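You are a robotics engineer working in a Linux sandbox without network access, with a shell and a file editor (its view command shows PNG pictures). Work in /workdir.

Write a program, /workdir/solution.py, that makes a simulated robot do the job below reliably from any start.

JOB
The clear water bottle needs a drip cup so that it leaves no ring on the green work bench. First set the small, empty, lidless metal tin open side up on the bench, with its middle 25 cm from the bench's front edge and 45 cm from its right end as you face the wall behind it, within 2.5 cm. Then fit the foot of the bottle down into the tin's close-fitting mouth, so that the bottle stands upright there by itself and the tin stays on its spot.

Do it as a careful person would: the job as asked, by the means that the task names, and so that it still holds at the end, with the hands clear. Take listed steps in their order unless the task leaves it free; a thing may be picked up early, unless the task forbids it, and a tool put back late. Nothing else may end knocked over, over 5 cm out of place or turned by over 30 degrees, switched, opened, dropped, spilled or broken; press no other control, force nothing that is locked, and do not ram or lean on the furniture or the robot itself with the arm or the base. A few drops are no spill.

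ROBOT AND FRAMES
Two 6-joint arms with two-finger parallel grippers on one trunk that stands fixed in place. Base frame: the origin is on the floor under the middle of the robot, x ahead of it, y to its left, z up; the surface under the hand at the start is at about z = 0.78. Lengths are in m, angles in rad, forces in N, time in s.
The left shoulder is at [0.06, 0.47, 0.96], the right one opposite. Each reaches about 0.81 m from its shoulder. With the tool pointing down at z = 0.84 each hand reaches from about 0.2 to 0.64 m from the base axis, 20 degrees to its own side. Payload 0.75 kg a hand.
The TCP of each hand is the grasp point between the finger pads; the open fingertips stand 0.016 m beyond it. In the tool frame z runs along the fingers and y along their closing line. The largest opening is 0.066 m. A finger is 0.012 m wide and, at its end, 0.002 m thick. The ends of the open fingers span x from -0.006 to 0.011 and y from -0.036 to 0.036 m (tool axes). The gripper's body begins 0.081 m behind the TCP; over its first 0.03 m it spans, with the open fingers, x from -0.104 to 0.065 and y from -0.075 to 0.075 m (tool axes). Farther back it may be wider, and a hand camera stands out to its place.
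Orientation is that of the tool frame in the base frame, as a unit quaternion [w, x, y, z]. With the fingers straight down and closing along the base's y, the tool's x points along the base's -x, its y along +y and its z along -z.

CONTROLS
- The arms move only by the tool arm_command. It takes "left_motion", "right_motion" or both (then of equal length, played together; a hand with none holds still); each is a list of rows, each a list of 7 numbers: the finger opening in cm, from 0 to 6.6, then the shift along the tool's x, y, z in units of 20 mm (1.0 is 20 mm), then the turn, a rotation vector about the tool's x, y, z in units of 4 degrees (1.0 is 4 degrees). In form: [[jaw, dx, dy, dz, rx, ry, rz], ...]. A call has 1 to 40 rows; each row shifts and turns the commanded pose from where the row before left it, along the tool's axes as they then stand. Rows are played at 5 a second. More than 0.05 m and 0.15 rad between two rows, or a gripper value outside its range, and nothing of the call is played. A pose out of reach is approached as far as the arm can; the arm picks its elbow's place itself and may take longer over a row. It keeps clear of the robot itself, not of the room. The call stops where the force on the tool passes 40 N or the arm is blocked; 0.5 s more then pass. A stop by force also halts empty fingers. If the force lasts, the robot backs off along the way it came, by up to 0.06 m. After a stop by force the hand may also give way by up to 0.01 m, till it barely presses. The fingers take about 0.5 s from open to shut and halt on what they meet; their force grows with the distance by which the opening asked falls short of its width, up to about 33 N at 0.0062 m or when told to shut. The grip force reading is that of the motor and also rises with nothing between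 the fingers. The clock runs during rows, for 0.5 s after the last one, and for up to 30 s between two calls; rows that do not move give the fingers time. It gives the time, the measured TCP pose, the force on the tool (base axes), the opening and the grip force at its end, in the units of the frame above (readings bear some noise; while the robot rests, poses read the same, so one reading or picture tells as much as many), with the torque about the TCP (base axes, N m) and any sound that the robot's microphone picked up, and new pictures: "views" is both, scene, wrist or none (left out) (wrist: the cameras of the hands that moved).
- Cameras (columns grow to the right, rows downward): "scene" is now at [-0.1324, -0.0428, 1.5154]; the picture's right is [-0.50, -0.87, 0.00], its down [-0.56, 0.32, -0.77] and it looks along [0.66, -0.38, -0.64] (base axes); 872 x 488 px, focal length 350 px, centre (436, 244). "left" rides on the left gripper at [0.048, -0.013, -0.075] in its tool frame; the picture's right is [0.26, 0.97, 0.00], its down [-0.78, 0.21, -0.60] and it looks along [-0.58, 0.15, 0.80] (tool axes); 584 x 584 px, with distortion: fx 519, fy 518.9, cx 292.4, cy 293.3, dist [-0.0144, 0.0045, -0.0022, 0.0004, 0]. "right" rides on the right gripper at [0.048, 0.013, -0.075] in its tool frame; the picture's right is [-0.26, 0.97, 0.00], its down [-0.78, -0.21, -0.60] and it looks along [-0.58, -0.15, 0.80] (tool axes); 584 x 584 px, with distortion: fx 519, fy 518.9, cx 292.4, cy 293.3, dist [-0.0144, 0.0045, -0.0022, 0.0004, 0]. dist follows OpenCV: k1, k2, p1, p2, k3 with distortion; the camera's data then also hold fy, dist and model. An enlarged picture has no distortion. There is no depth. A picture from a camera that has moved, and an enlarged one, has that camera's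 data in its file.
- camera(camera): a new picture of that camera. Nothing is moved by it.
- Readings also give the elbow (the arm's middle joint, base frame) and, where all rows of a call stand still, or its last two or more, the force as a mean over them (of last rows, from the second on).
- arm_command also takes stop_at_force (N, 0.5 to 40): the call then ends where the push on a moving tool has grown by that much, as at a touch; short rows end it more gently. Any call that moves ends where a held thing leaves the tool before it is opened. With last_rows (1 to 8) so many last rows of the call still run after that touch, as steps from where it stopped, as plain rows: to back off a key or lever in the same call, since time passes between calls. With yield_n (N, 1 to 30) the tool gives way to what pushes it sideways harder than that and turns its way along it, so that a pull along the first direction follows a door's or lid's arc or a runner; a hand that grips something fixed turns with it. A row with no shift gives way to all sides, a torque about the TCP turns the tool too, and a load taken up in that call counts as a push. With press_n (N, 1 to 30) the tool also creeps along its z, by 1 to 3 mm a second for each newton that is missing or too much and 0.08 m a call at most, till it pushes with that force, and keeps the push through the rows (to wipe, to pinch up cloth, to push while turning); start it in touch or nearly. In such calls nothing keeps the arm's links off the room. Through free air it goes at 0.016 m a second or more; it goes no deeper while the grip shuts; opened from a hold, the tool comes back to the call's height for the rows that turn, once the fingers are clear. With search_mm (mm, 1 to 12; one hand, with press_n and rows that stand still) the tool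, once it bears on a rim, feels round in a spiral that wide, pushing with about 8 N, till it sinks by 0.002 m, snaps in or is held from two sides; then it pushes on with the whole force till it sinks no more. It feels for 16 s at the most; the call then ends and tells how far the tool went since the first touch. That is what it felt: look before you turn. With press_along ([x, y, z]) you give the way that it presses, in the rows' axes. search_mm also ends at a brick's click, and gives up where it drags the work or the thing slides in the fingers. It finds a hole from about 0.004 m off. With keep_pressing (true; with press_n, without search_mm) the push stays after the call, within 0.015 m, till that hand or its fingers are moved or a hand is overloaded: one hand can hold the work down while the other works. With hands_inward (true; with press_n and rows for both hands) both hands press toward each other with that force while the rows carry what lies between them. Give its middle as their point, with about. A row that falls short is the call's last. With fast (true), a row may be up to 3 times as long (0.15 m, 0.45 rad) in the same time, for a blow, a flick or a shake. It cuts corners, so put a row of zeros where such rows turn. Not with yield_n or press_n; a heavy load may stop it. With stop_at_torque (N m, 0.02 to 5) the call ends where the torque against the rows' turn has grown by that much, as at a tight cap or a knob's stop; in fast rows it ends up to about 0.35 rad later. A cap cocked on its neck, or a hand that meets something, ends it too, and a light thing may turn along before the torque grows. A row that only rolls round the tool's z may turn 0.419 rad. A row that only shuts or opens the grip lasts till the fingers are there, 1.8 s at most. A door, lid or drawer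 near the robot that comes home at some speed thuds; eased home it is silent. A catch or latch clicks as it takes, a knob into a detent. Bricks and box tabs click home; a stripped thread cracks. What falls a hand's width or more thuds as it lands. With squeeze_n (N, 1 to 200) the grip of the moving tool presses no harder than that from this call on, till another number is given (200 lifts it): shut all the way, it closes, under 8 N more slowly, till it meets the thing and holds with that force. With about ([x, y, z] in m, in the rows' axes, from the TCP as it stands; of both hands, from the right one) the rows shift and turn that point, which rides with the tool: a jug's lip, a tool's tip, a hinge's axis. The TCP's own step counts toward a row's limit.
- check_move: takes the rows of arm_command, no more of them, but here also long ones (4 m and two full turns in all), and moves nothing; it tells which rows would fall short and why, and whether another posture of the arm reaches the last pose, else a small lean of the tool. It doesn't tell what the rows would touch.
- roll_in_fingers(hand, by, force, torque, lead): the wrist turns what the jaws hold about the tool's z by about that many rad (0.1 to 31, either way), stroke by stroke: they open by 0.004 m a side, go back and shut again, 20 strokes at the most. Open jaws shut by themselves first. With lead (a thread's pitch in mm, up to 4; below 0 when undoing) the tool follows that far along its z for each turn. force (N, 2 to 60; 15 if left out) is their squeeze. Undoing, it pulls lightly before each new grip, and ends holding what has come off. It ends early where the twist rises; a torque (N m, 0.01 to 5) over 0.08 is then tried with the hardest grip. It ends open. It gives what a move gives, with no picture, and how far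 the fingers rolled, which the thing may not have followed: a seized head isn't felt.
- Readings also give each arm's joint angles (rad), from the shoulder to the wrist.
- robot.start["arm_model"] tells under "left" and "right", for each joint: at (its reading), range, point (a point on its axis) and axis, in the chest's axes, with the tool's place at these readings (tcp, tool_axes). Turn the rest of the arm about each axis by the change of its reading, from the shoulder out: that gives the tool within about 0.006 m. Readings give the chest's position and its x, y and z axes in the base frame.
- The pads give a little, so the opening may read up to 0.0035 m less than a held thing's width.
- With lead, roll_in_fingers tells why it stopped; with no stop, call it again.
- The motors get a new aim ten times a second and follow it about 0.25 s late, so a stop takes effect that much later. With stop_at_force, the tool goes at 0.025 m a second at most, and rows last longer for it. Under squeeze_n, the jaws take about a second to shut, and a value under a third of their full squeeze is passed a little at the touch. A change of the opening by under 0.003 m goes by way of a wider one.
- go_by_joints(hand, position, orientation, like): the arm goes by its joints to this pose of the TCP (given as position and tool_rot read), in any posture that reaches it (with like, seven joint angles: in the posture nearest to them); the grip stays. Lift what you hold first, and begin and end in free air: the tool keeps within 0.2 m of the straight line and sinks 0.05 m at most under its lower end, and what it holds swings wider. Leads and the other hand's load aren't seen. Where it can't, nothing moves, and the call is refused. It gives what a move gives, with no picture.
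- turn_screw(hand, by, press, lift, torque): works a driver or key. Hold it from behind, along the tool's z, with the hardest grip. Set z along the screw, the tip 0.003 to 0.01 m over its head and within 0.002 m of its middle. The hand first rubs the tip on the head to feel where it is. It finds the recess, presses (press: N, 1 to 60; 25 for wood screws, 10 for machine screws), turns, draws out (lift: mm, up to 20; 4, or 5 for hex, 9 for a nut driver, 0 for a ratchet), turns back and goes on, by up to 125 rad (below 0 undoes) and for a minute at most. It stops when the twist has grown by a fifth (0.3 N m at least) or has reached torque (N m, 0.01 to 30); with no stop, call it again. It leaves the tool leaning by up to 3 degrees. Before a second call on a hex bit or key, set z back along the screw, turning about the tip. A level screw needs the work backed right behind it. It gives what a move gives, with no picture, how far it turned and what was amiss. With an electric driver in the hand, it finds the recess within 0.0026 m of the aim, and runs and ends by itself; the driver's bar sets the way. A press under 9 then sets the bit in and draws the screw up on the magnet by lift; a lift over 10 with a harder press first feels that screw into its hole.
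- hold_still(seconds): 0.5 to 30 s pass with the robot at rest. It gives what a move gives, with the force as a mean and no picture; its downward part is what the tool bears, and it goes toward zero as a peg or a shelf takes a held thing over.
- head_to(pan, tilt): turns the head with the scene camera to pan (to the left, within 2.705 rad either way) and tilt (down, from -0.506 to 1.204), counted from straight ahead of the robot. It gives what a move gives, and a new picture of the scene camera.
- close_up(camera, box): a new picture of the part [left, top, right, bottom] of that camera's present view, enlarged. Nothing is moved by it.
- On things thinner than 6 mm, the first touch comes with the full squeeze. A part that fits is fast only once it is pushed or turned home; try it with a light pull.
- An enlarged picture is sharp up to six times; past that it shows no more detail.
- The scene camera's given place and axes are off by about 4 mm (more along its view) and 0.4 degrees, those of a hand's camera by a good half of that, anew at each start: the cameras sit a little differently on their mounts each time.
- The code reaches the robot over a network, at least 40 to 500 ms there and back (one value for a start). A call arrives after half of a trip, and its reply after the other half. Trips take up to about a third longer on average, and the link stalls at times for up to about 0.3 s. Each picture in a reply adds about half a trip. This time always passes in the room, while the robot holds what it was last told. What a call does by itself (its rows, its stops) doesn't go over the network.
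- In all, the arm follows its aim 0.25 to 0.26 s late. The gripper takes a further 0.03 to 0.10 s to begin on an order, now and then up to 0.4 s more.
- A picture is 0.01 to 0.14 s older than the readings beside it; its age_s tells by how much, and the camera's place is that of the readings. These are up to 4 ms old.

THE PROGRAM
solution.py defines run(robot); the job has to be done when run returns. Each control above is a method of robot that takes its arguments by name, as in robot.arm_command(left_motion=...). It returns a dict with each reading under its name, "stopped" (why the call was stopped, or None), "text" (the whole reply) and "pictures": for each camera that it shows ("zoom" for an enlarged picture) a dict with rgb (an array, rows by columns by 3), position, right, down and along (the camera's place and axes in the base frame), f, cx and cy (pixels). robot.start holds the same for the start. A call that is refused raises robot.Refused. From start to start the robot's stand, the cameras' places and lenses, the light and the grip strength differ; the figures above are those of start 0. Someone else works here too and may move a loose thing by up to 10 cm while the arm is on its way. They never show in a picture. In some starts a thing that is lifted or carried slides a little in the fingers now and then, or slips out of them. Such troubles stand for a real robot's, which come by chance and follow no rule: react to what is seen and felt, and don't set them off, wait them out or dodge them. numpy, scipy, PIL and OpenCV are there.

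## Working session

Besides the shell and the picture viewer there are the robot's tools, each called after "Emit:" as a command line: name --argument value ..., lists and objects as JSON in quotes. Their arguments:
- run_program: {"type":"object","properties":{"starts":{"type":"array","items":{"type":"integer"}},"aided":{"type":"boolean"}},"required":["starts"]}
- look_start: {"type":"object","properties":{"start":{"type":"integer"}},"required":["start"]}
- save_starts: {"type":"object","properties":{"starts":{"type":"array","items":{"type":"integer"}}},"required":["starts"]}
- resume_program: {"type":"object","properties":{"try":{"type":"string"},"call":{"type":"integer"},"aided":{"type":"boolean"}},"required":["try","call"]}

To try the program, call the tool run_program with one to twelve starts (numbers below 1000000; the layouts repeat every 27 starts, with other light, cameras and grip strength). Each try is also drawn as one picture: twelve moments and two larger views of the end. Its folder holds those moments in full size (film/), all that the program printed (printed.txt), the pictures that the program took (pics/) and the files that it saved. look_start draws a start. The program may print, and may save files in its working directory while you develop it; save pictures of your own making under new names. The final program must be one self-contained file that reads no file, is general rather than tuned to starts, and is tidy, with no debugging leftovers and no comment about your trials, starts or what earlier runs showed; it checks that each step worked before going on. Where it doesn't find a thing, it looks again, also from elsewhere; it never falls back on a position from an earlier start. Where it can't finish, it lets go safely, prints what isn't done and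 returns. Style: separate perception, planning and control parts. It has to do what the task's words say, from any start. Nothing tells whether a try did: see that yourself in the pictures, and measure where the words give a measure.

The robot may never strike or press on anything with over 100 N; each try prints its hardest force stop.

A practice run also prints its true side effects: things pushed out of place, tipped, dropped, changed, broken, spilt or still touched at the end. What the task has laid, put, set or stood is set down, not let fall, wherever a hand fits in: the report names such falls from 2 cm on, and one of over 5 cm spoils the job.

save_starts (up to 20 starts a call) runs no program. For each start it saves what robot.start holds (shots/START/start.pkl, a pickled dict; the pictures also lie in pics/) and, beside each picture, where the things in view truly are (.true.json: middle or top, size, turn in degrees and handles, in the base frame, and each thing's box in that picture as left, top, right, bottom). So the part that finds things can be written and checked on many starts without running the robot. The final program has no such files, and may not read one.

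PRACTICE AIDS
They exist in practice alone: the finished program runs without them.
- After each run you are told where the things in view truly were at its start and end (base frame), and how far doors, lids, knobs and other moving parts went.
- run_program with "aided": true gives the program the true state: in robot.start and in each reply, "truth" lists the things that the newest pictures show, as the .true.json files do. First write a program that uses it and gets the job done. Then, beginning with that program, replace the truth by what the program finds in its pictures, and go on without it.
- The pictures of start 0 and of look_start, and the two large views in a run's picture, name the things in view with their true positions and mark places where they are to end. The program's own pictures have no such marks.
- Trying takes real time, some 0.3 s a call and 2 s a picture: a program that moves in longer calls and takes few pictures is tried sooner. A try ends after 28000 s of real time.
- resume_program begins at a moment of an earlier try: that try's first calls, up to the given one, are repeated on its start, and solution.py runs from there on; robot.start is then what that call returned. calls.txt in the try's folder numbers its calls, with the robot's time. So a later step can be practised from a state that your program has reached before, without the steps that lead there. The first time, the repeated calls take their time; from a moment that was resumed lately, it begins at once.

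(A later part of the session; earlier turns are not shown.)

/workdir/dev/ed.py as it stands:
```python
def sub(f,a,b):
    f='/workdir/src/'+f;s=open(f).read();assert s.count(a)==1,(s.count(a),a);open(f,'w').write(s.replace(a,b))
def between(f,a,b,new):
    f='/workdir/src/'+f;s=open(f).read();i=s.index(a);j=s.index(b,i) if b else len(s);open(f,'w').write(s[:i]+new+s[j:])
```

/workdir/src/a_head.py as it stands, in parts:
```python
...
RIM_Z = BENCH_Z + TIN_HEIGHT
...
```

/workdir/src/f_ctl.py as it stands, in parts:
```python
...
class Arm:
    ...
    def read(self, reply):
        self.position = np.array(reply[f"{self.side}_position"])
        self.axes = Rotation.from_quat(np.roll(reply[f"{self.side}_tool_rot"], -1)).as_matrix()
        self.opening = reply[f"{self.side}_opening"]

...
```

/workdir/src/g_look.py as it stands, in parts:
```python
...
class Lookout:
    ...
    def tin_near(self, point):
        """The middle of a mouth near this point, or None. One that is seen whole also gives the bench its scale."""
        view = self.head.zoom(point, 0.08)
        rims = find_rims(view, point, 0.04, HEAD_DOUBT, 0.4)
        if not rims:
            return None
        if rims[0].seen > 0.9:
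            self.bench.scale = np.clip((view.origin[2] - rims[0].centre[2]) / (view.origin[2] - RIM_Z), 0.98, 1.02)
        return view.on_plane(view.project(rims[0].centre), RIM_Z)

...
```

```bash
cd /workdir && cat src/h_job.py
```

```text
# ---------------------------------------------------------------- the job

ROUNDS = 14
# Openings (m) between which the shut fingers hold the tin's wall, the cap and the bottle's body.
ON_WALL, ON_CAP, ON_BODY = (0.0012, 0.01), (0.018, 0.036), (0.05, 0.065)
# How far from the spot the tin may be before and after the bottle goes in; both well within the tolerance.
PLACED_WITHIN, KEPT_WITHIN = 0.4 * SPOT_TOLERANCE, 0.65 * SPOT_TOLERANCE
LOW_LIFT, LIFT_OVER_TIN = 0.012, TIN_HEIGHT + 0.014
# How deep (m) the foot is in the tin when it cannot fall out, and when it is home.
CAUGHT_DEPTH, SEATED_DEPTH = 0.008, 0.0105
UPRIGHT = np.radians(4.5)
BOTTLE_WEIGHT, PRESS_FORCE = 4.0, 21.0


class Job:
    """One hand places the tin. The right hand brings the bottle by its cap; both press it in."""

    def __init__(self, robot):
        self.left, self.right, self.head = Arm(robot, "left"), Arm(robot, "right"), Head(robot)
        self.lookout = self.watch = None
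        self.entered = self.seated = False

    def park(self):
        self.left.park()
        self.right.park()

    def step(self):
        """Look at how things stand and do the next part of the job. True when nothing is left to do."""
        self.park()
        self.lookout = self.lookout or Lookout(self.head, (self.left, self.right))
        bottle = self.lookout.bottle()
        tin = self.lookout.tin_round(bottle) if self.entered else None
        if tin is None:
            self.entered = self.seated = False
            self.bring_together(self.lookout.tin(), bottle)
        elif self.is_finished(tin, bottle):
            print("Done: the bottle stands in the tin, {:.1f} cm from the front edge and {:.1f} cm from the right end."
                  .format(*100 * self.lookout.bench.measures(tin)))
            return True
        else:
            self.watch.tin = tin
            self.watch.take_post()
            self.seat(self.remeasure(self.take_bottle(bottle, self.lookout.spot)))
        return False

    def is_finished(self, tin, bottle):
        upright = norm(level(bottle.cap - tin)) < CAP_MIDDLE * UPRIGHT
        return self.seated and upright and self.lookout.off_spot(tin) < KEPT_WITHIN + 0.002

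    def bring_together(self, tin, bottle):
        plan = self.plan_for_tin(tin, bottle.foot)
        if self.lookout.off_spot(tin) < PLACED_WITHIN:
            self.seat(self.bring_bottle(tin, bottle))
        elif plan:
            self.place_tin(tin, *plan)
        else:
            self.set_bottle_aside(tin, bottle)

    # The tin.

    def plan_for_tin(self, tin, bottle_foot):
        """The arm, the side of the tin and the lean with which the tin can be taken to its spot, or None."""
        for arm, side in ((self.left, 1), (self.left, -1), (self.right, -1), (self.right, 1)):
            lean = lean_for_tin(arm.linkage, side, tin, self.lookout.spot, bottle_foot)
            if lean is not None:
                return arm, side, lean
        return None

    def place_tin(self, tin, arm, side, lean):
        """Pinch the tin's wall, checking on the way in that it stays where it was seen, and set it on the spot."""
        arm.descend_to(arm.linkage.drawn_back(Pose(tin, lean), 0.06))
        rims = find_rims(arm.look(), tin, 0.05, HAND_DOUBT, 0.6)
        if not rims or norm(level(rims[0].centre - tin)) > 0.04:
            raise Setback("the tin is not where it was")
        error = turn_onto(rims[0].axis, UP)
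        mouth = arm.position + error @ (rims[0].centre - arm.position)
        grasp, goal = (rim_grasp(arm.linkage, point, lean, side, error)
                       for point in (mouth, mouth + level(self.lookout.spot - tin)))
        arm.settle(grasp.shifted(0.022 * UP), 0.003)
        rims = find_rims(arm.look().correct(error, arm.position, arm.position), mouth, 0.02, 0.02, 0.3)
        if not rims or norm(level(rims[0].centre - mouth)) > 0.01:
            raise Setback("the tin is not under the fingers")
        arm.jaw = HALF_OPEN
        try:
            arm.settle(grasp, 0.0025, 3)
            arm.grip(SHUT)
            for pose, lift in ((grasp, LOW_LIFT), (goal, LOW_LIFT), (goal, 0.0)):
                if not arm.holds(ON_WALL):
                    raise Setback("the fingers do not hold the tin")
                arm.carry(pose.shifted(lift * UP), tries=3 if lift else 1)
            tin = self.lookout.tin_near(self.lookout.spot)
            if tin is not None and 0.003 < self.lookout.off_spot(tin) < 0.025:
                arm.carry(arm.pose.shifted(level(self.lookout.spot - tin)), tries=1)
        finally:
            arm.grip(AJAR)
            arm.glide(arm.pose.shifted(0.035 * UP))

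    # The bottle.

    def lean_for_cap(self, points):
        caps = [at_height(point, BENCH_Z + BOTTLE_HEIGHT + LIFT_OVER_TIN) for point in points]
        return self.right.linkage.lean_for(caps, 0.85, 1.5, margin=0.01)

    def take_bottle(self, bottle, goal):
        """Pinch the cap, checking on the way in that it stays where it was seen."""
        arm, lean = self.right, self.lean_for_cap([bottle.foot, goal])
        if lean is None:
            raise Setback("the bottle is out of reach")
        arm.move(arm.linkage.drawn_back(Pose(bottle.cap, lean), 0.08))
        seen, cap = bottle, bottle.cap
        for slack, distance in ((0.045, 0.04), (0.012, 0.0), (0.008, None)):
            seen = find_cap(arm.look(), seen)
            if seen is None or norm(seen.cap - cap) > slack:
                raise Setback("the bottle is not where it was")
            if distance is not None:
                error = turn_onto(seen.axis, UP)
                cap = arm.position + error @ (seen.cap - arm.position)
                arm.settle(arm.linkage.drawn_back(cap_grasp(arm.linkage, cap, lean, error), distance), 0.002, 3)
        arm.grip(SHUT)
        if not arm.holds(ON_CAP):
            raise Setback("the fingers do not hold the cap")
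        arm.bear(BOTTLE_WEIGHT)
        return Hold(arm.linkage, arm.pose, bottle, CAP_MIDDLE)

    def carry_bottle(self, hold, goal, lift=LIFT_OVER_TIN):
        for point in (hold.bottle_at(self.right.pose).foot, goal):
            self.right.carry(hold.pose_for(at_height(point, BENCH_Z + lift)))
            if not self.right.holds(ON_CAP):
                raise Setback("the bottle left the fingers")

    def put_bottle_down(self, hold, foot, lift=LIFT_OVER_TIN):
        self.carry_bottle(hold, foot, lift)
        self.right.carry(hold.pose_for(foot - 0.002 * UP), tries=1)

    def set_bottle_aside(self, tin, bottle):
        """Take the bottle to the nearest bare place that leaves room for placing the tin."""
        places = [place for distance in (0.08, 0.12, 0.16, 0.2, 0.25)
                  for place in circle(at_height(bottle.foot, BENCH_Z), UP, distance, 24)]
        for place in bare_places(self.head.face(GAZES[0]), places, BOTTLE_RADIUS + 0.015):
            if self.lean_for_cap([place]) and all(self.plan_for_tin(tin, foot) for foot in circle(place, UP, 0.015, 6)):
                self.put_bottle_down(self.take_bottle(bottle, place), place)
                return
        raise Setback("no way was found to take the tin to its spot")

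    def bring_bottle(self, tin, bottle):
        """Carry the bottle over and rest its foot in the tin's mouth. If that fails, put it back."""
        self.watch = Watch(self.head, self.left, tin)
        hold = self.take_bottle(bottle, tin)
        try:
            self.carry_bottle(hold, tin)
            return self.enter_mouth(self.remeasure(hold))
        except Setback:
            if self.right.holds(ON_CAP):
                self.put_bottle_down(hold, bottle.foot)
            raise

    def remeasure(self, hold):
        pose = self.right.pose
        return replace(hold, pose=pose, bottle=self.watch.measure(hold.bottle_at(pose)))

    def enter_mouth(self, hold):
        """Lower the foot, steered by sight, until its rounded edge bears on the tin's mouth all round."""
        arm, bearing = self.right, False
        for _ in range(24):
            tin, foot = self.watch.tin, hold.bottle.foot
            if self.lookout.off_spot(tin) > SPOT_TOLERANCE:
                raise Setback("the tin has left its spot")
            aside, above, axis = norm(level(foot - tin)), foot[2] - tin[2], unit(hold.bottle.axis + UP)
            inside = aside < 0.003 and above < -0.001
            if inside and bearing:
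                self.entered = True
                return hold
            bearing = inside
            if inside:
                press_together({arm: hold}, (foot + tin) / 2, [hold.bottle.axis] * 5, np.linspace(-BOTTLE_WEIGHT, 6, 5))
            elif aside < 0.002 and above < 0.006 and hold.bottle.tilt < UPRIGHT:
                arm.glide(hold.pose_for(tin - 0.004 * UP, hold.bottle.axis))
            else:
                arm.nudge(hold.pose_for(tin + np.clip(aside, 0.003, 0.01) * UP, axis))
            hold = self.remeasure(hold)
        raise Setback("the foot did not find the tin's mouth")

    def seat(self, hold):
        """Press the bottle home with both hands, bring the tin back if it has crept, let go and look."""
        self.seated = False
        for tilt in np.radians([4, 4, 5, 6]):
            try:
                self.press_home({self.right: hold, self.left: self.take_body(hold.bottle)}, tilt)
            except Setback as setback:
                print(f"While pressing, {setback}.")
            self.left.let_go()
            self.left.glide(self.left.linkage.drawn_back(self.left.pose, 0.06))
            self.watch.take_post()
            hold = self.remeasure(hold)
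            if RIM_Z - hold.bottle.foot[2] > CAUGHT_DEPTH:
                break
        else:
            raise Setback("the bottle did not go home in the tin")
        if self.lookout.off_spot(self.watch.tin) > KEPT_WITHIN:
            way = level(self.lookout.spot - self.watch.tin)
            self.watch.tin = self.watch.tin + way
            self.watch.take_post()
            self.put_bottle_down(hold, hold.bottle.foot + way, LOW_LIFT)
        bottle = Bottle(hold.bottle_at(self.right.pose).foot, UP)
        self.right.park()
        depth = RIM_Z - self.watch.measure(bottle).foot[2]
        print(f"The bottle's foot is {1000 * depth:.0f} mm deep in the tin.")
        self.seated = depth > SEATED_DEPTH

    def take_body(self, bottle):
        """Close the left hand round the label. The open fingers clear it by a millimetre, so they go by sight."""
        arm = self.left
        label = self.watch.in_hand_frame(bottle.point(LABEL_BOTTOM))
        arm.move(arm.linkage.drawn_back(body_grasp(label), 0.09).shifted(0.01 * UP))
        mount = None
        for distance in (0.07, 0.035):
            arm.settle(arm.linkage.drawn_back(body_grasp(label), distance), 0.003, 2)
            view = arm.look()
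            if mount is None:
                mount = mount_error(view, arm.position, arm.axes)
            view.origin += arm.axes @ mount
            label = find_label(view, label)
            if label is None:
                raise Setback("the label was not seen")
        for distance in (0.022, -0.002):
            arm.settle(arm.linkage.drawn_back(body_grasp(label), distance), 0.0012 if distance > 0 else 0.004, 3)
        arm.grip(SHUT)
        if not arm.holds(ON_BODY):
            raise Setback("the fingers did not hold the bottle's body")
        return Hold(arm.linkage, arm.pose, bottle, BODY_GRIP)

    def press_home(self, holds, tilt):
        """Push down and rock the bottle round until the hands have sunk by the tin's depth."""
        tin, axes = self.watch.tin, rocking_axes(tilt)
        press_together(holds, tin, [UP] * 8, np.linspace(3, PRESS_FORCE, 8))
        for _ in range(3):
            press_together(holds, tin, axes, [0.75 * PRESS_FORCE] * len(axes), sinking=0.012)
            if holds[self.right].bottle_at(self.right.pose).foot[2] < tin[2] - SEATED_DEPTH - 0.003:
                break
        ease_off(holds)


def run(robot):
    job = Job(robot)
    for _ in range(ROUNDS):
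        try:
            if job.step():
                return
        except (Setback, robot.Refused) as setback:
            print(f"Looking again: {setback}.")
    with suppress(Setback, robot.Refused):
        job.park()
    print("Not done: the bottle does not stand in the tin on its spot.")
```

```bash
cd /workdir && python3 - <<'E'
exec(open('dev/ed.py').read())
sub('g_look.py',"np.clip((view.origin[2] - rims[0].centre[2]) / (view.origin[2] - RIM_Z), 0.98, 1.02)","np.clip((view.origin[2] - RIM_Z) / (view.origin[2] - rims[0].centre[2]), 0.98, 1.02)")
E
dev/tr 038_start30 | grep -E "SEE measure|PRINT" | cut -c1-220
```

```text
#50 SEE measure gap [2.1 8.9 17.4] [-0.4 -0.2] 0.98 guess [2.2 1.7 16.5] tin [0.471 -0.077 0.789] 0 bottle [0.473 -0.07 0.92] 2 gap [-0 11 16] [1.1 -2.2]
#53 SEE measure gap [0.5 -0.4 9.2] [-0.4 0.2] 0.88 guess [1.3 -1.4 9 ] tin [0.471 -0.077 0.789] 0 bottle [0.473 -0.08 0.912] 2 gap [-0 0 8] [1.1 -1.7]
#56 SEE measure gap [1.2 -2.4 2.4] [-0.2 0.3] 0.84 guess [1  -2.5 2.4] tin [0.471 -0.077 0.789] 0 bottle [0.473 -0.081 0.905] 2 gap [-1 0 1] [1.7 -2.2]
#59 SEE measure gap [0.6 3.2 5.9] [-0.6 0.1] 0.89 guess [0.7 2.6 5.7] tin [0.471 -0.077 0.789] 0 bottle [0.472 -0.076 0.908] 2 gap [-2 5 4] [1.7 -2.2]
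#62 SEE measure gap [-1.7 1.3 3.7] [-0.1 -0.1] 0.74 guess [-2.2 1.5 3.7] tin [0.471 -0.077 0.789] 0 bottle [0.47 -0.078 0.906] 3 gap [-5 3 2] [2.2 -2.2]
#65 SEE measure gap [1.4 2.5 7 ] [-0.7 -0.4] 0.86 guess [4.1 2  6.9] tin [0.471 -0.077 0.789] 0 bottle [0.475 -0.078 0.909] 3 gap [2 3 5] [1.1 -2.2]
#68 SEE measure gap [1.1 2  5.2] [-0.4 -0.5] 0.85 guess [1.3 2  5.4] tin [0.471 -0.077 0.789] 0 bottle [0.475 -0.079 0.907] 3 gap [1 2 3] [1.7 -2.2]
#71 SEE measure gap [7.2 -2.6 -0.1] [-0.2 -0.1] 0.82 guess [-1.5 -1.5 0.1] tin [0.471 -0.077 0.79] 1 bottle [0.473 -0.082 0.902] 3 gap [-2 -1 -3] [2.2 -2.2]
#74 SEE measure gap [-0.1 2.4 9.3] [-0 -0] 0.61 guess [3.4 1.2 7.9] tin [0.469 -0.079 0.789] 0 bottle [0.468 -0.079 0.911] 3 gap [-4 4 7] [1.7 -2.2]
#77 SEE measure gap [1.6 0.4 3.2] [-0.3 -0.1] 0.6 guess [1.9 1  4.6] tin [0.469 -0.079 0.789] 0 bottle [0.469 -0.081 0.906] 3 gap [-4 2 2] [2.2 -2.2]
#80 SEE measure gap [-4.2 1.6 -0.6] [-0.4 -0.3] 0.81 guess [1.3 0.7 -0.8] tin [0.469 -0.079 0.789] 0 bottle [0.469 -0.081 0.902] 3 gap [-3 2 -2] [1.7 -2.2]
#83 SEE measure gap [1  0.9 5.4] [-0.3 -0.2] 0.83 guess [0.6 1  5.3] tin [0.469 -0.079 0.789] 0 bottle [0.473 -0.081 0.908] 3 gap [-0 2 4] [2.2 -2.2]
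#86 SEE measure gap [4.8 0.2 -0.3] [-0.5 -0.5] 0.84 guess [0.4 1.2 -0 ] tin [0.469 -0.079 0.79] 1 bottle [0.473 -0.082 0.902] 3 gap [-0 1 -3] [2.2 -2.2]
#89 SEE measure gap [4.3 0.8 5.5] [-0.4 -0.1] 0.59 guess [3.3 0.3 5 ] tin [0.468 -0.081 0.789] 0 bottle [0.47 -0.083 0.908] 3 gap [-1 2 4] [1.7 -2.2]
#92 SEE measure gap [-3.8 0.5 4.4] [-0.6 -0.1] 0.85 guess [1.5 0.1 4.6] tin [0.468 -0.081 0.789] 0 bottle [0.466 -0.084 0.907] 3 gap [-5 0 3] [1.7 -1.7]
#95 SEE measure gap [4.4 0.1 4.6] [-0.3 -0.1] 0.62 guess [-0.4 0.5 5 ] tin [0.468 -0.081 0.789] 0 bottle [0.471 -0.083 0.907] 3 gap [-0 2 3] [1.7 -2.2]
#98 SEE measure gap [-3  1  5.6] [-0.4 -0 ] 0.88 guess [2.2 -0.1 5.5] tin [0.468 -0.081 0.789] 0 bottle [0.468 -0.083 0.908] 3 gap [-3 1 4] [1.7 -1.7]
#101 SEE measure gap [1.3 1  4.2] [-0.3 -0.2] 0.73 guess [0.6 1.2 3.9] tin [0.468 -0.081 0.789] 0 bottle [0.472 -0.083 0.907] 3 gap [1 2 3] [1.7 -2.2]
#104 SEE measure gap [6.1 -1  -0.9] [-0.6 -0.3] 0.7 guess [1.2 0.7 -0.8] tin [0.468 -0.081 0.789] 0 bottle [0.471 -0.084 0.901] 3 gap [-1 1 -3] [2.2 -2.2]
#107 SEE measure gap [-2.4 0.9 5.9] [-0.2 0.1] 0.85 guess [2.8 -1  5.4] tin [0.465 -0.083 0.789] 0 bottle [0.466 -0.084 0.908] 3 gap [-3 2 4] [2.2 -1.7]
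#110 SEE measure gap [-0.6 0.8 4.3] [0  -0.2] 0.87 guess [-0.1 0.9 4.6] tin [0.465 -0.083 0.789] 0 bottle [0.469 -0.085 0.906] 3 gap [-0 2 2] [2.2 -2.2]
#113 SEE measure gap [5.4 -0.7 -1.2] [-0.2 -0.4] 0.81 guess [0.3 1.3 -1.1] tin [0.465 -0.083 0.789] 0 bottle [0.469 -0.086 0.901] 3 gap [-0 0 -3] [2.2 -1.7]
#116 SEE measure gap [-3.4 3.2 5.7] [0  -0.2] 0.75 guess [2  2  5.5] tin [0.463 -0.084 0.789] 0 bottle [0.463 -0.083 0.908] 3 gap [-5 4 4] [2.8 -1.7]
#119 SEE measure gap [0.2 1.3 5.1] [0.1 -0.2] 0.83 guess [-0.2 0.9 5.1] tin [0.463 -0.084 0.789] 0 bottle [0.467 -0.085 0.907] 3 gap [-0 3 3] [2.2 -2.2]
#122 SEE measure gap [-1  1.2 0 ] [-0.3 -0.5] 0.86 guess [-0.5 2.1 -0 ] tin [0.463 -0.084 0.79] 2 bottle [0.468 -0.086 0.902] 3 gap [-0 1 -3] [2.8 -1.7]
#126 PRINT Looking again: the foot did not find the tins mouth.
#183 SEE measure gap [9.1 -4.6 15 ] [-0.1 -0.4] 1.0 guess [1.6 2.1 15.5] tin [0.471 -0.075 0.789] 0 bottle [0.479 -0.079 0.92] 1 gap [9 -4 16] [-0.6 0 ]
#186 SEE measure gap [2.2 1  11.6] [-0.2 -0.3] 0.99 guess [0.6 1.1 11.4] tin [0.471 -0.075 0.789] 0 bottle [0.471 -0.074 0.916] 1 gap [2 -0 12] [-1.1 0.6]
#189 SEE measure gap [-1.6 3.4 1 ] [0.1 -0.3] 0.98 guess [-1.3 3.8 1.1] tin [0.471 -0.075 0.789] 0 bottle [0.468 -0.071 0.906] 1 gap [-1 3 2] [-1.1 0.6]
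#192 SEE measure gap [2.7 1.3 5 ] [0.1 -0.4] 0.98 guess [0.3 1.3 5.3] tin [0.471 -0.075 0.789] 0 bottle [0.471 -0.073 0.91] 2 gap [3 1 6] [-1.7 0.6]
#195 SEE measure gap [1.2 0.9 4.1] [-0.1 -0.3] 0.98 guess [1  1.3 4.3] tin [0.471 -0.075 0.789] 0 bottle [0.469 -0.074 0.909] 2 gap [1 -0 5] [-1.7 0.6]
#198 SEE measure gap [0.3 1.4 -3.4] [0  -0.6] 0.97 guess [-0  1.9 -3.4] tin [0.471 -0.075 0.789] 0 bottle [0.468 -0.073 0.902] 2 gap [0 1 -2] [-1.7 0.6]
#201 SEE measure gap [0.2 1  -3.9] [0.3 -0.7] 0.96 guess [-0.4 0.1 -3.9] tin [0.47 -0.075 0.789] 1 bottle [0.468 -0.074 0.901] 2 gap [1 1 -3] [-1.7 0 ]
#220 SEE measure gap [1.7 0.2 -10.4] [-2 1] 0.71 guess [19.2 -1  -12 ] tin [0.448 -0.072 0.789] 0 bottle [0.449 -0.069 0.894] 2 gap [-0 -1 -10] [0.6 2.2]
#231 SEE measure gap [1.4 0.6 -9.1] [0.1 0.1] 0.92 guess [-6.8 3.1 -12.6] tin [0.479 -0.077 0.789] 0 bottle [0.481 -0.074 0.896] 2 gap [-1 -0 -8] [1.7 1.7]
#231 PRINT The bottles foot is 9 mm deep in the tin.
#250 SEE measure gap [0.4 -0.2 -9.6] [1.9 1.6] 0.85 guess [-0.8 -0.9 -11.7] tin [0.478 -0.076 0.789] 0 bottle [0.48 -0.073 0.895] 2 gap [-0 -0 -9] [1.1 1.7]
#267 SEE measure gap [3.3 -0.3 -14.3] [-0.5 -0.2] 0.72 guess [2.2 -3.1 -17.3] tin [0.475 -0.075 0.79] 1 bottle [0.473 -0.076 0.891] 1 gap [0 0 -14] [-1.1 -0.6]
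#273 SEE measure gap [0.5 -0  -14.6] [0 0] 0.73 guess [3  -0.5 -14.3] tin [0.475 -0.075 0.789] 0 bottle [0.475 -0.075 0.89] 0 gap [0 0 -15] [0 0]
#273 PRINT The bottles foot is 15 mm deep in the tin.
#278 PRINT Done: the bottle stands in the tin 25.2 cm from the front edge and 44.8 cm from the right end.
```

```bash
cd /workdir && cat src/f_ctl.py src/e_plan.py
```

```text
# ---------------------------------------------------------------- control

OPEN, HALF_OPEN, AJAR, SHUT = 6.6, 4.0, 1.8, 0.0
# How far (rad) each joint's command has to lie off it, for weight and friction, to turn it down and to turn it up.
LEADS = 0.001 * np.array([[-1, -30, -9, -8, 0, 0], [3, 8, 6, -3, 0, 0]])
# How far (rad) each joint may miss its place by chance.
JITTER = 0.001 * np.array([3, 4, 6, 8, 8, 8])
# The joints' stiffness (N m per rad of lead).
STIFFNESS = np.array([200, 215, 230, 95, 95, 95])


class Setback(Exception):
    """A step did not come out as planned."""


def eased(count):
    return (1 - np.cos(np.linspace(0, np.pi, count + 1)[1:])) / 2


def trusted(miss):
    """The part of the joints' miss that is worth learning from."""
    return miss - 0.65 * np.clip(miss, -JITTER, JITTER)


class Arm:
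    """Moves one arm, keeping track of the pose it was told and of the pose it has."""

    def __init__(self, robot, side):
        self.robot, self.side = robot, side
        self.linkage = Linkage(robot.start, side)
        self.jaw, self.load, self.leads = OPEN, 0.0, LEADS.copy()
        self.read(robot.start)
        self.told = (self.position, self.axes)

    def read(self, reply):
        self.position = np.array(reply[f"{self.side}_position"])
        self.axes = Rotation.from_quat(np.roll(reply[f"{self.side}_tool_rot"], -1)).as_matrix()
        self.opening = reply[f"{self.side}_opening"]

    @property
    def pose(self):
        return self.linkage.pose_at(self.position, self.axes)

    @property
    def aim(self):
        return self.linkage.pose_at(*self.told)

    def rows(self, poses):
        rows, (position, axes) = [], self.told
        for pose in poses:
            next_axes = self.linkage.axes(pose)
            shift = axes.T @ (pose.position - position) / 0.02
            turn = Rotation.from_matrix(axes.T @ next_axes).as_rotvec(degrees=True) / 4
            rows.append([float(value) for value in (self.jaw, *shift, *turn)])
            position, axes = pose.position, next_axes
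        return rows

    def play(self, poses, **options):
        play_together({self: poses}, **options)

    def move(self, pose):
        """Go straight to a pose, easing in and out."""
        start = self.aim
        turn = Rotation.from_matrix(self.told[1].T @ self.linkage.axes(pose)).magnitude()
        count = int(np.clip(np.ceil(max(norm(pose.position - start.position) / 0.03, turn / 0.07)), 2, 38))
        self.play([start.toward(pose, share) for share in eased(count)] + [pose])
        lead = self.linkage.joints(self.aim) - self.linkage.joints(self.pose)
        self.leads += trusted(lead - np.clip(lead, *self.leads))

    def descend_to(self, pose):
        """Go over everything that stands on the bench, then down to a pose."""
        self.move(self.linkage.over(pose))
        self.move(pose)

    def nudge(self, pose, speed=0.04):
        """A short move that leads each joint by its load and friction, and learns these from the outcome."""
        wanted, before = self.linkage.joints(pose), self.linkage.joints(self.pose)
        way, joint = (wanted > before).astype(int), np.arange(6)
        moving = np.abs(wanted - before) > 0.001
        aim = self.linkage.pose_of(np.where(moving, wanted + self.leads[way, joint], self.linkage.joints(self.aim)))
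        start = self.aim
        count = int(np.clip(np.ceil(max(norm(aim.position - start.position) / (0.2 * speed),
                                        np.abs(wanted - before)[3:].max() / 0.04)), 2, 38))
        self.play([start.toward(aim, share) for share in np.linspace(0, 1, count + 1)[1:]] + [aim])
        self.leads[way, joint] += trusted(np.where(moving, wanted - self.linkage.joints(self.pose), 0))
        width = np.clip(self.leads[1] - self.leads[0], *np.outer([0.4, 1.6], LEADS[1] - LEADS[0]))
        self.leads[1 - way, joint] = self.leads[way, joint] + np.where(way, -width, width)

    def glide(self, pose, speed=0.05):
        """Go straight to a pose, leading each joint by its load and friction all the way."""
        start = self.pose
        count = int(np.clip(np.ceil(norm(pose.position - start.position) / (0.2 * speed)), 3, 38))
        before, aim, aims = self.linkage.joints(start), self.linkage.joints(self.aim), []
        for share in eased(count):
            wanted = self.linkage.joints(start.toward(pose, share))
            moving = np.abs(wanted - before) > 0.0004
            aim = np.where(moving, wanted + np.where(wanted > before, *self.leads[::-1]), aim)
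            before = np.where(moving, wanted, before)
            aims.append(self.linkage.pose_of(aim))
        self.play(aims)

    def bear(self, load):
        """Allow for a weight (N) in the hand from now on."""
        self.leads += self.linkage.torques(self.pose, (load - self.load) * UP) / STIFFNESS
        self.load = load

    def pushing(self, pose, force):
        """The aim with which the hand, held up at this pose, pushes with this force."""
        lead = self.leads.mean(axis=0) + self.linkage.torques(pose, force - self.load * UP) / STIFFNESS
        return self.linkage.pose_of(self.linkage.joints(pose) + lead)

    def settle(self, pose, tolerance=0.0015, tries=4):
        for _ in range(tries):
            self.nudge(pose)
            if norm(self.position - pose.position) < tolerance:
                break

    def carry(self, pose, tries=3):
        """Go straight to a pose without sagging or rising on the way."""
        self.glide(pose)
        if norm(self.position - pose.position) > 0.003:
            self.settle(pose, 0.003, tries)

    def grip(self, jaw):
        self.jaw = jaw
        self.play([self.aim] * 3)

    def holds(self, widths):
        return self.jaw == SHUT and widths[0] < self.opening < widths[1]

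    def let_go(self):
        self.bear(0.0)
        if self.jaw != OPEN:
            self.grip(OPEN)

    def park(self):
        """Open, draw back from whatever is near, rise and go to rest."""
        self.let_go()
        if self.position[2] < OVER_ALL - 0.03:
            back = self.linkage.drawn_back(self.pose, 0.08).shifted(0.03 * UP)
            self.move(back)
            self.move(self.linkage.over(back))
        rest = self.linkage.rest_pose()
        if norm(self.position - rest.position) > 0.03:
            self.move(rest)

    def look(self):
        return View(self.robot.camera(camera=self.side)["pictures"][self.side])


def play_together(paths, **options):
    """Run one row for each pose of each arm's path. A call that is stopped is a setback."""
    robot = next(iter(paths)).robot
    reply = robot.arm_command(**{f"{arm.side}_motion": arm.rows(poses) for arm, poses in paths.items()}, **options)
    for arm, poses in paths.items():
        arm.read(reply)
        short = re.search(rf"{arm.side} hand out of reach.*short by ([\d.]+) m and ([\d.]+) rad", reply["text"])
        unplaced, unturned = (reply["stopped"] or (short and float(short[group]) > 0) for group in (1, 2))
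        arm.told = (arm.position if unplaced else poses[-1].position, arm.axes if unturned else arm.linkage.axes(poses[-1]))
    if reply["stopped"]:
        raise Setback(f"an arm {reply['stopped']}")


def press_together(holds, foot, axes, forces, sinking=0.0):
    """Give the bottle these axes about its foot while each hand, once sunk so far, pushes with these forces."""
    paths = {}
    for arm, hold in holds.items():
        sunk = at_height(foot, hold.bottle_at(arm.pose).foot[2] - sinking)
        paths[arm] = [arm.pushing(hold.pose_for(sunk, axis), -force * axis) for axis, force in zip(axes, forces)]
    play_together(paths)


def ease_off(arms):
    """Bring each arm's aim to where the hand is, so that it pushes no more."""
    play_together({arm: [arm.aim.toward(arm.pose, share) for share in eased(8)] for arm in arms})


class Head:
    """Points the scene camera and takes enlarged pictures with it."""

    def __init__(self, robot):
        self.robot = robot
        self.view = View(robot.start["pictures"]["scene"])

    def face(self, point):
        way = point - self.view.origin
        tilt = min(np.arctan2(-way[2], norm(way[:2])), 1.2)
        reply = self.robot.head_to(pan=float(np.arctan2(way[1], way[0])), tilt=float(tilt))
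        self.view = View(reply["pictures"]["scene"])
        return self.view

    def zoom(self, points, margin):
        """An enlarged view that holds the points with a margin (m) around them."""
        points = np.atleast_2d(points)
        pixels, spare = self.view.project(points), margin * self.view.pixels_per_metre(points.mean(axis=0))
        low = np.clip(pixels.min(axis=0) - spare, 0, self.view.size - 40)
        high = np.clip(pixels.max(axis=0) + spare, low + 40, self.view.size)
        return View(self.robot.close_up(camera="scene", box=[int(v) for v in (*low, *high)])["pictures"]["zoom"])


# ---------------------------------------------------------------- planning

BODY_GRIP = LABEL_BOTTOM + 0.012
PINCH_DEPTH = 0.011
OVER_ALL = BENCH_Z + BOTTLE_HEIGHT + 0.065


@dataclass
class Pose:
    """A hand pose, its angles counted from the upright plane through the shoulder and the hand.

    lean: of the fingers, from straight down away from the shoulder. roll: about the fingers.
    swing: of the fingers out of that plane; while it is zero the forearm need not roll.
    """
    position: np.ndarray
    lean: float
    roll: float = 0.0
    swing: float = 0.0

    def shifted(self, by):
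        return replace(self, position=self.position + by)

    def toward(self, other, share):
        return Pose(*(a + share * (b - a) for a, b in zip(astuple(self), astuple(other))))


class Linkage:
    """One arm's geometry. Its joints here are waist, shoulder, elbow and the hand's pitch, swing and roll."""

    def __init__(self, start, side):
        model = start["arm_model"][side]
        points = np.array(model["point"])
        self.shoulder = np.array(start["chest position"]) + points[1] @ np.array(start["chest axes"])
        self.upper, self.fore = norm(points[3] - points[1]), norm(points[5] - points[3])
        self.hand = norm(points[5] - model["tcp"])

    def outward(self, point):
        return unit(level(point - self.shoulder))

    def plane(self, point):
        out = self.outward(point)
        return Rotation.from_euler("Z", np.arctan2(out[1], out[0]))

    def axes(self, pose):
        """The tool's x, y and z as the columns of a matrix."""
        turn = Rotation.from_euler("YXZ", [np.pi - pose.lean, pose.swing, pose.roll])
        return (self.plane(pose.position) * turn).as_matrix()

    def pose_at(self, position, axes):
        slope, swing, roll = (self.plane(position).inv() * Rotation.from_matrix(axes)).as_euler("YXZ")
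        return Pose(position, np.pi - slope % (2 * np.pi), roll, swing)

    def wrist(self, pose):
        return pose.position - self.hand * self.axes(pose)[:, 2]

    def reaches(self, pose, spare=0.025):
        return norm(self.wrist(pose) - self.shoulder) < self.upper + self.fore - spare

    def joints(self, pose):
        wrist = self.wrist(pose) - self.shoulder
        waist = np.arctan2(wrist[1], wrist[0])
        elbow = np.arccos(np.clip((wrist @ wrist - self.upper ** 2 - self.fore ** 2)
                                  / (2 * self.upper * self.fore), -1, 0.995))
        upper = (np.arctan2(norm(wrist[:2]), wrist[2])
                 - np.arctan2(self.fore * np.sin(elbow), self.upper + self.fore * np.cos(elbow)))
        hand = Rotation.from_euler("ZY", [waist, upper + elbow]).inv() * Rotation.from_matrix(self.axes(pose))
        return np.r_[waist, upper, elbow, hand.as_euler("YXZ")]

    def pose_of(self, joints):
        upper = Rotation.from_euler("ZY", joints[:2])
        fore = upper * Rotation.from_euler("Y", joints[2])
        hand = fore * Rotation.from_euler("YXZ", joints[3:])
        position = self.shoulder + upper.apply(self.upper * UP) + fore.apply(self.fore * UP) + hand.apply(self.hand * UP)
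        return self.pose_at(position, hand.as_matrix())

    def torques(self, pose, force):
        """The joint torques with which the hand pushes with this force."""
        joints = self.joints(pose)
        moved = [self.pose_of(joints + step).position for step in 1e-4 * np.eye(6)]
        return (moved - self.pose_of(joints).position) @ force / 1e-4

    def lean_for(self, points, least, most, margin):
        """The least lean with which the hand reaches a margin beyond all the points, or None."""
        points = [point + margin * self.outward(point) for point in points]
        return next((lean for lean in np.arange(least, most, 0.02)
                     if all(self.reaches(Pose(point, lean)) for point in points)), None)

    def drawn_back(self, pose, distance):
        return pose.shifted(-distance * self.axes(pose)[:, 2])

    def over(self, pose):
        """The pose raised over all that stands on the bench, leaning as much more as it takes to reach there."""
        high = at_height(pose.position, max(pose.position[2], OVER_ALL))
        return replace(pose, position=high, lean=self.lean_for([high], pose.lean, 1.5, margin=0.0) or 1.5)

    def rest_pose(self):
        """High and to the side, where the arm hides nothing from the head."""
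        return Pose(self.shoulder + [0.27, 0.0, 0.26], 0.5)


def with_level_jaws(linkage, pose, error):
    """The pose, rolled so that the jaws truly close along a level line. `error` turns read axes into true ones."""
    rolls = np.linspace(-0.25, 0.25, 101)
    return min((replace(pose, roll=roll) for roll in rolls), key=lambda p: abs((error @ linkage.axes(p))[2, 1]))


def wall_point(mouth, axes, side):
    """Where the jaws of a hand with these axes meet the tin's wall, on its far (1) or near (-1) side."""
    return mouth + TIN_RADIUS * side * np.sign(axes[0, 1]) * axes[:, 1]


def rim_grasp(linkage, mouth, lean, side, error):
    """The pose that pinches the tin's wall, the fingertips clear of its floor."""
    pose = with_level_jaws(linkage, Pose(mouth, lean), error)
    for _ in range(3):
        axes = error @ linkage.axes(pose)
        pad, corner = axes @ [0.002, 0.0, 0.010], axes @ [0.006, 0.0, 0.016]
        pose.position = at_height(wall_point(mouth, axes, side) - pad, mouth[2] - PINCH_DEPTH - corner[2])
    return pose


def lean_for_tin(linkage, side, tin, spot, bottle_foot):
    """The lean with which a hand can take the tin to the spot and keep clear of the bottle, or None."""
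    for mouth in np.linspace(tin, spot, 12):
        out = linkage.outward(mouth)
        wall = wall_point(mouth, linkage.axes(Pose(mouth, 0.0)), side)
        keep_clear = [(mouth, 0.08), (wall + 0.04 * out, 0.075)]
        keep_clear += [(wall - behind * out, 0.115) for behind in np.arange(0.02, 0.3, 0.02)]
        if any(norm(level(bottle_foot - point)) < room for point, room in keep_clear):
            return None
    return linkage.lean_for([tin, spot], 0.45, 0.96, margin=0.02)


def cap_grasp(linkage, cap, lean, error):
    return with_level_jaws(linkage, Pose(cap - 0.002 * UP, lean), error)


def body_grasp(label):
    """The pose, nearly level so that the gripper's body clears the bottle, that takes it round the label."""
    return Pose(label + (BODY_GRIP - LABEL_BOTTOM) * UP, 1.35)


def watching_pose(linkage, mouth):
    """A low pose from which the hand's camera sees the tin and the bottle's label from the side."""
    return Pose(mouth - 0.11 * linkage.outward(mouth) + 0.05 * UP, 0.7)


def overview_pose(linkage, point):
    return Pose(at_height(linkage.shoulder + 0.33 * linkage.outward(point), BENCH_Z + 0.32), 0.25)


@dataclass
class Hold:
    """A hand's pose and the bottle's at one moment, and how far above the foot the hand grips."""
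    linkage: Linkage
    pose: Pose
    bottle: Bottle
    height: float

    def axis_at(self, pose):
        return self.linkage.axes(pose) @ self.linkage.axes(self.pose).T @ self.bottle.axis

    def bottle_at(self, pose):
        """Where the bottle is when the hand has this pose."""
        grip, axis = self.bottle.point(self.height) + pose.position - self.pose.position, self.axis_at(pose)
        return Bottle(grip - self.height * axis, axis)

    def pose_for(self, foot, axis=UP):
        """The hand pose that gives the bottle this foot and axis."""
        pose = self.pose.shifted(foot + self.height * axis - self.bottle.point(self.height))
        return self.linkage.pose_at(pose.position, turn_onto(self.axis_at(pose), axis) @ self.linkage.axes(pose))


def rocking_axes(tilt, count=36):
    """Axes that spiral out from upright to this tilt, go round and spiral back."""
    shares = np.linspace(0, 1, count)
    tilts = tilt * np.minimum(5 * shares, 3 * (1 - shares)).clip(max=1)
    return [unit([t * np.cos(a), t * np.sin(a), 1]) for t, a in zip(tilts, 3.5 * np.pi * shares)]
```

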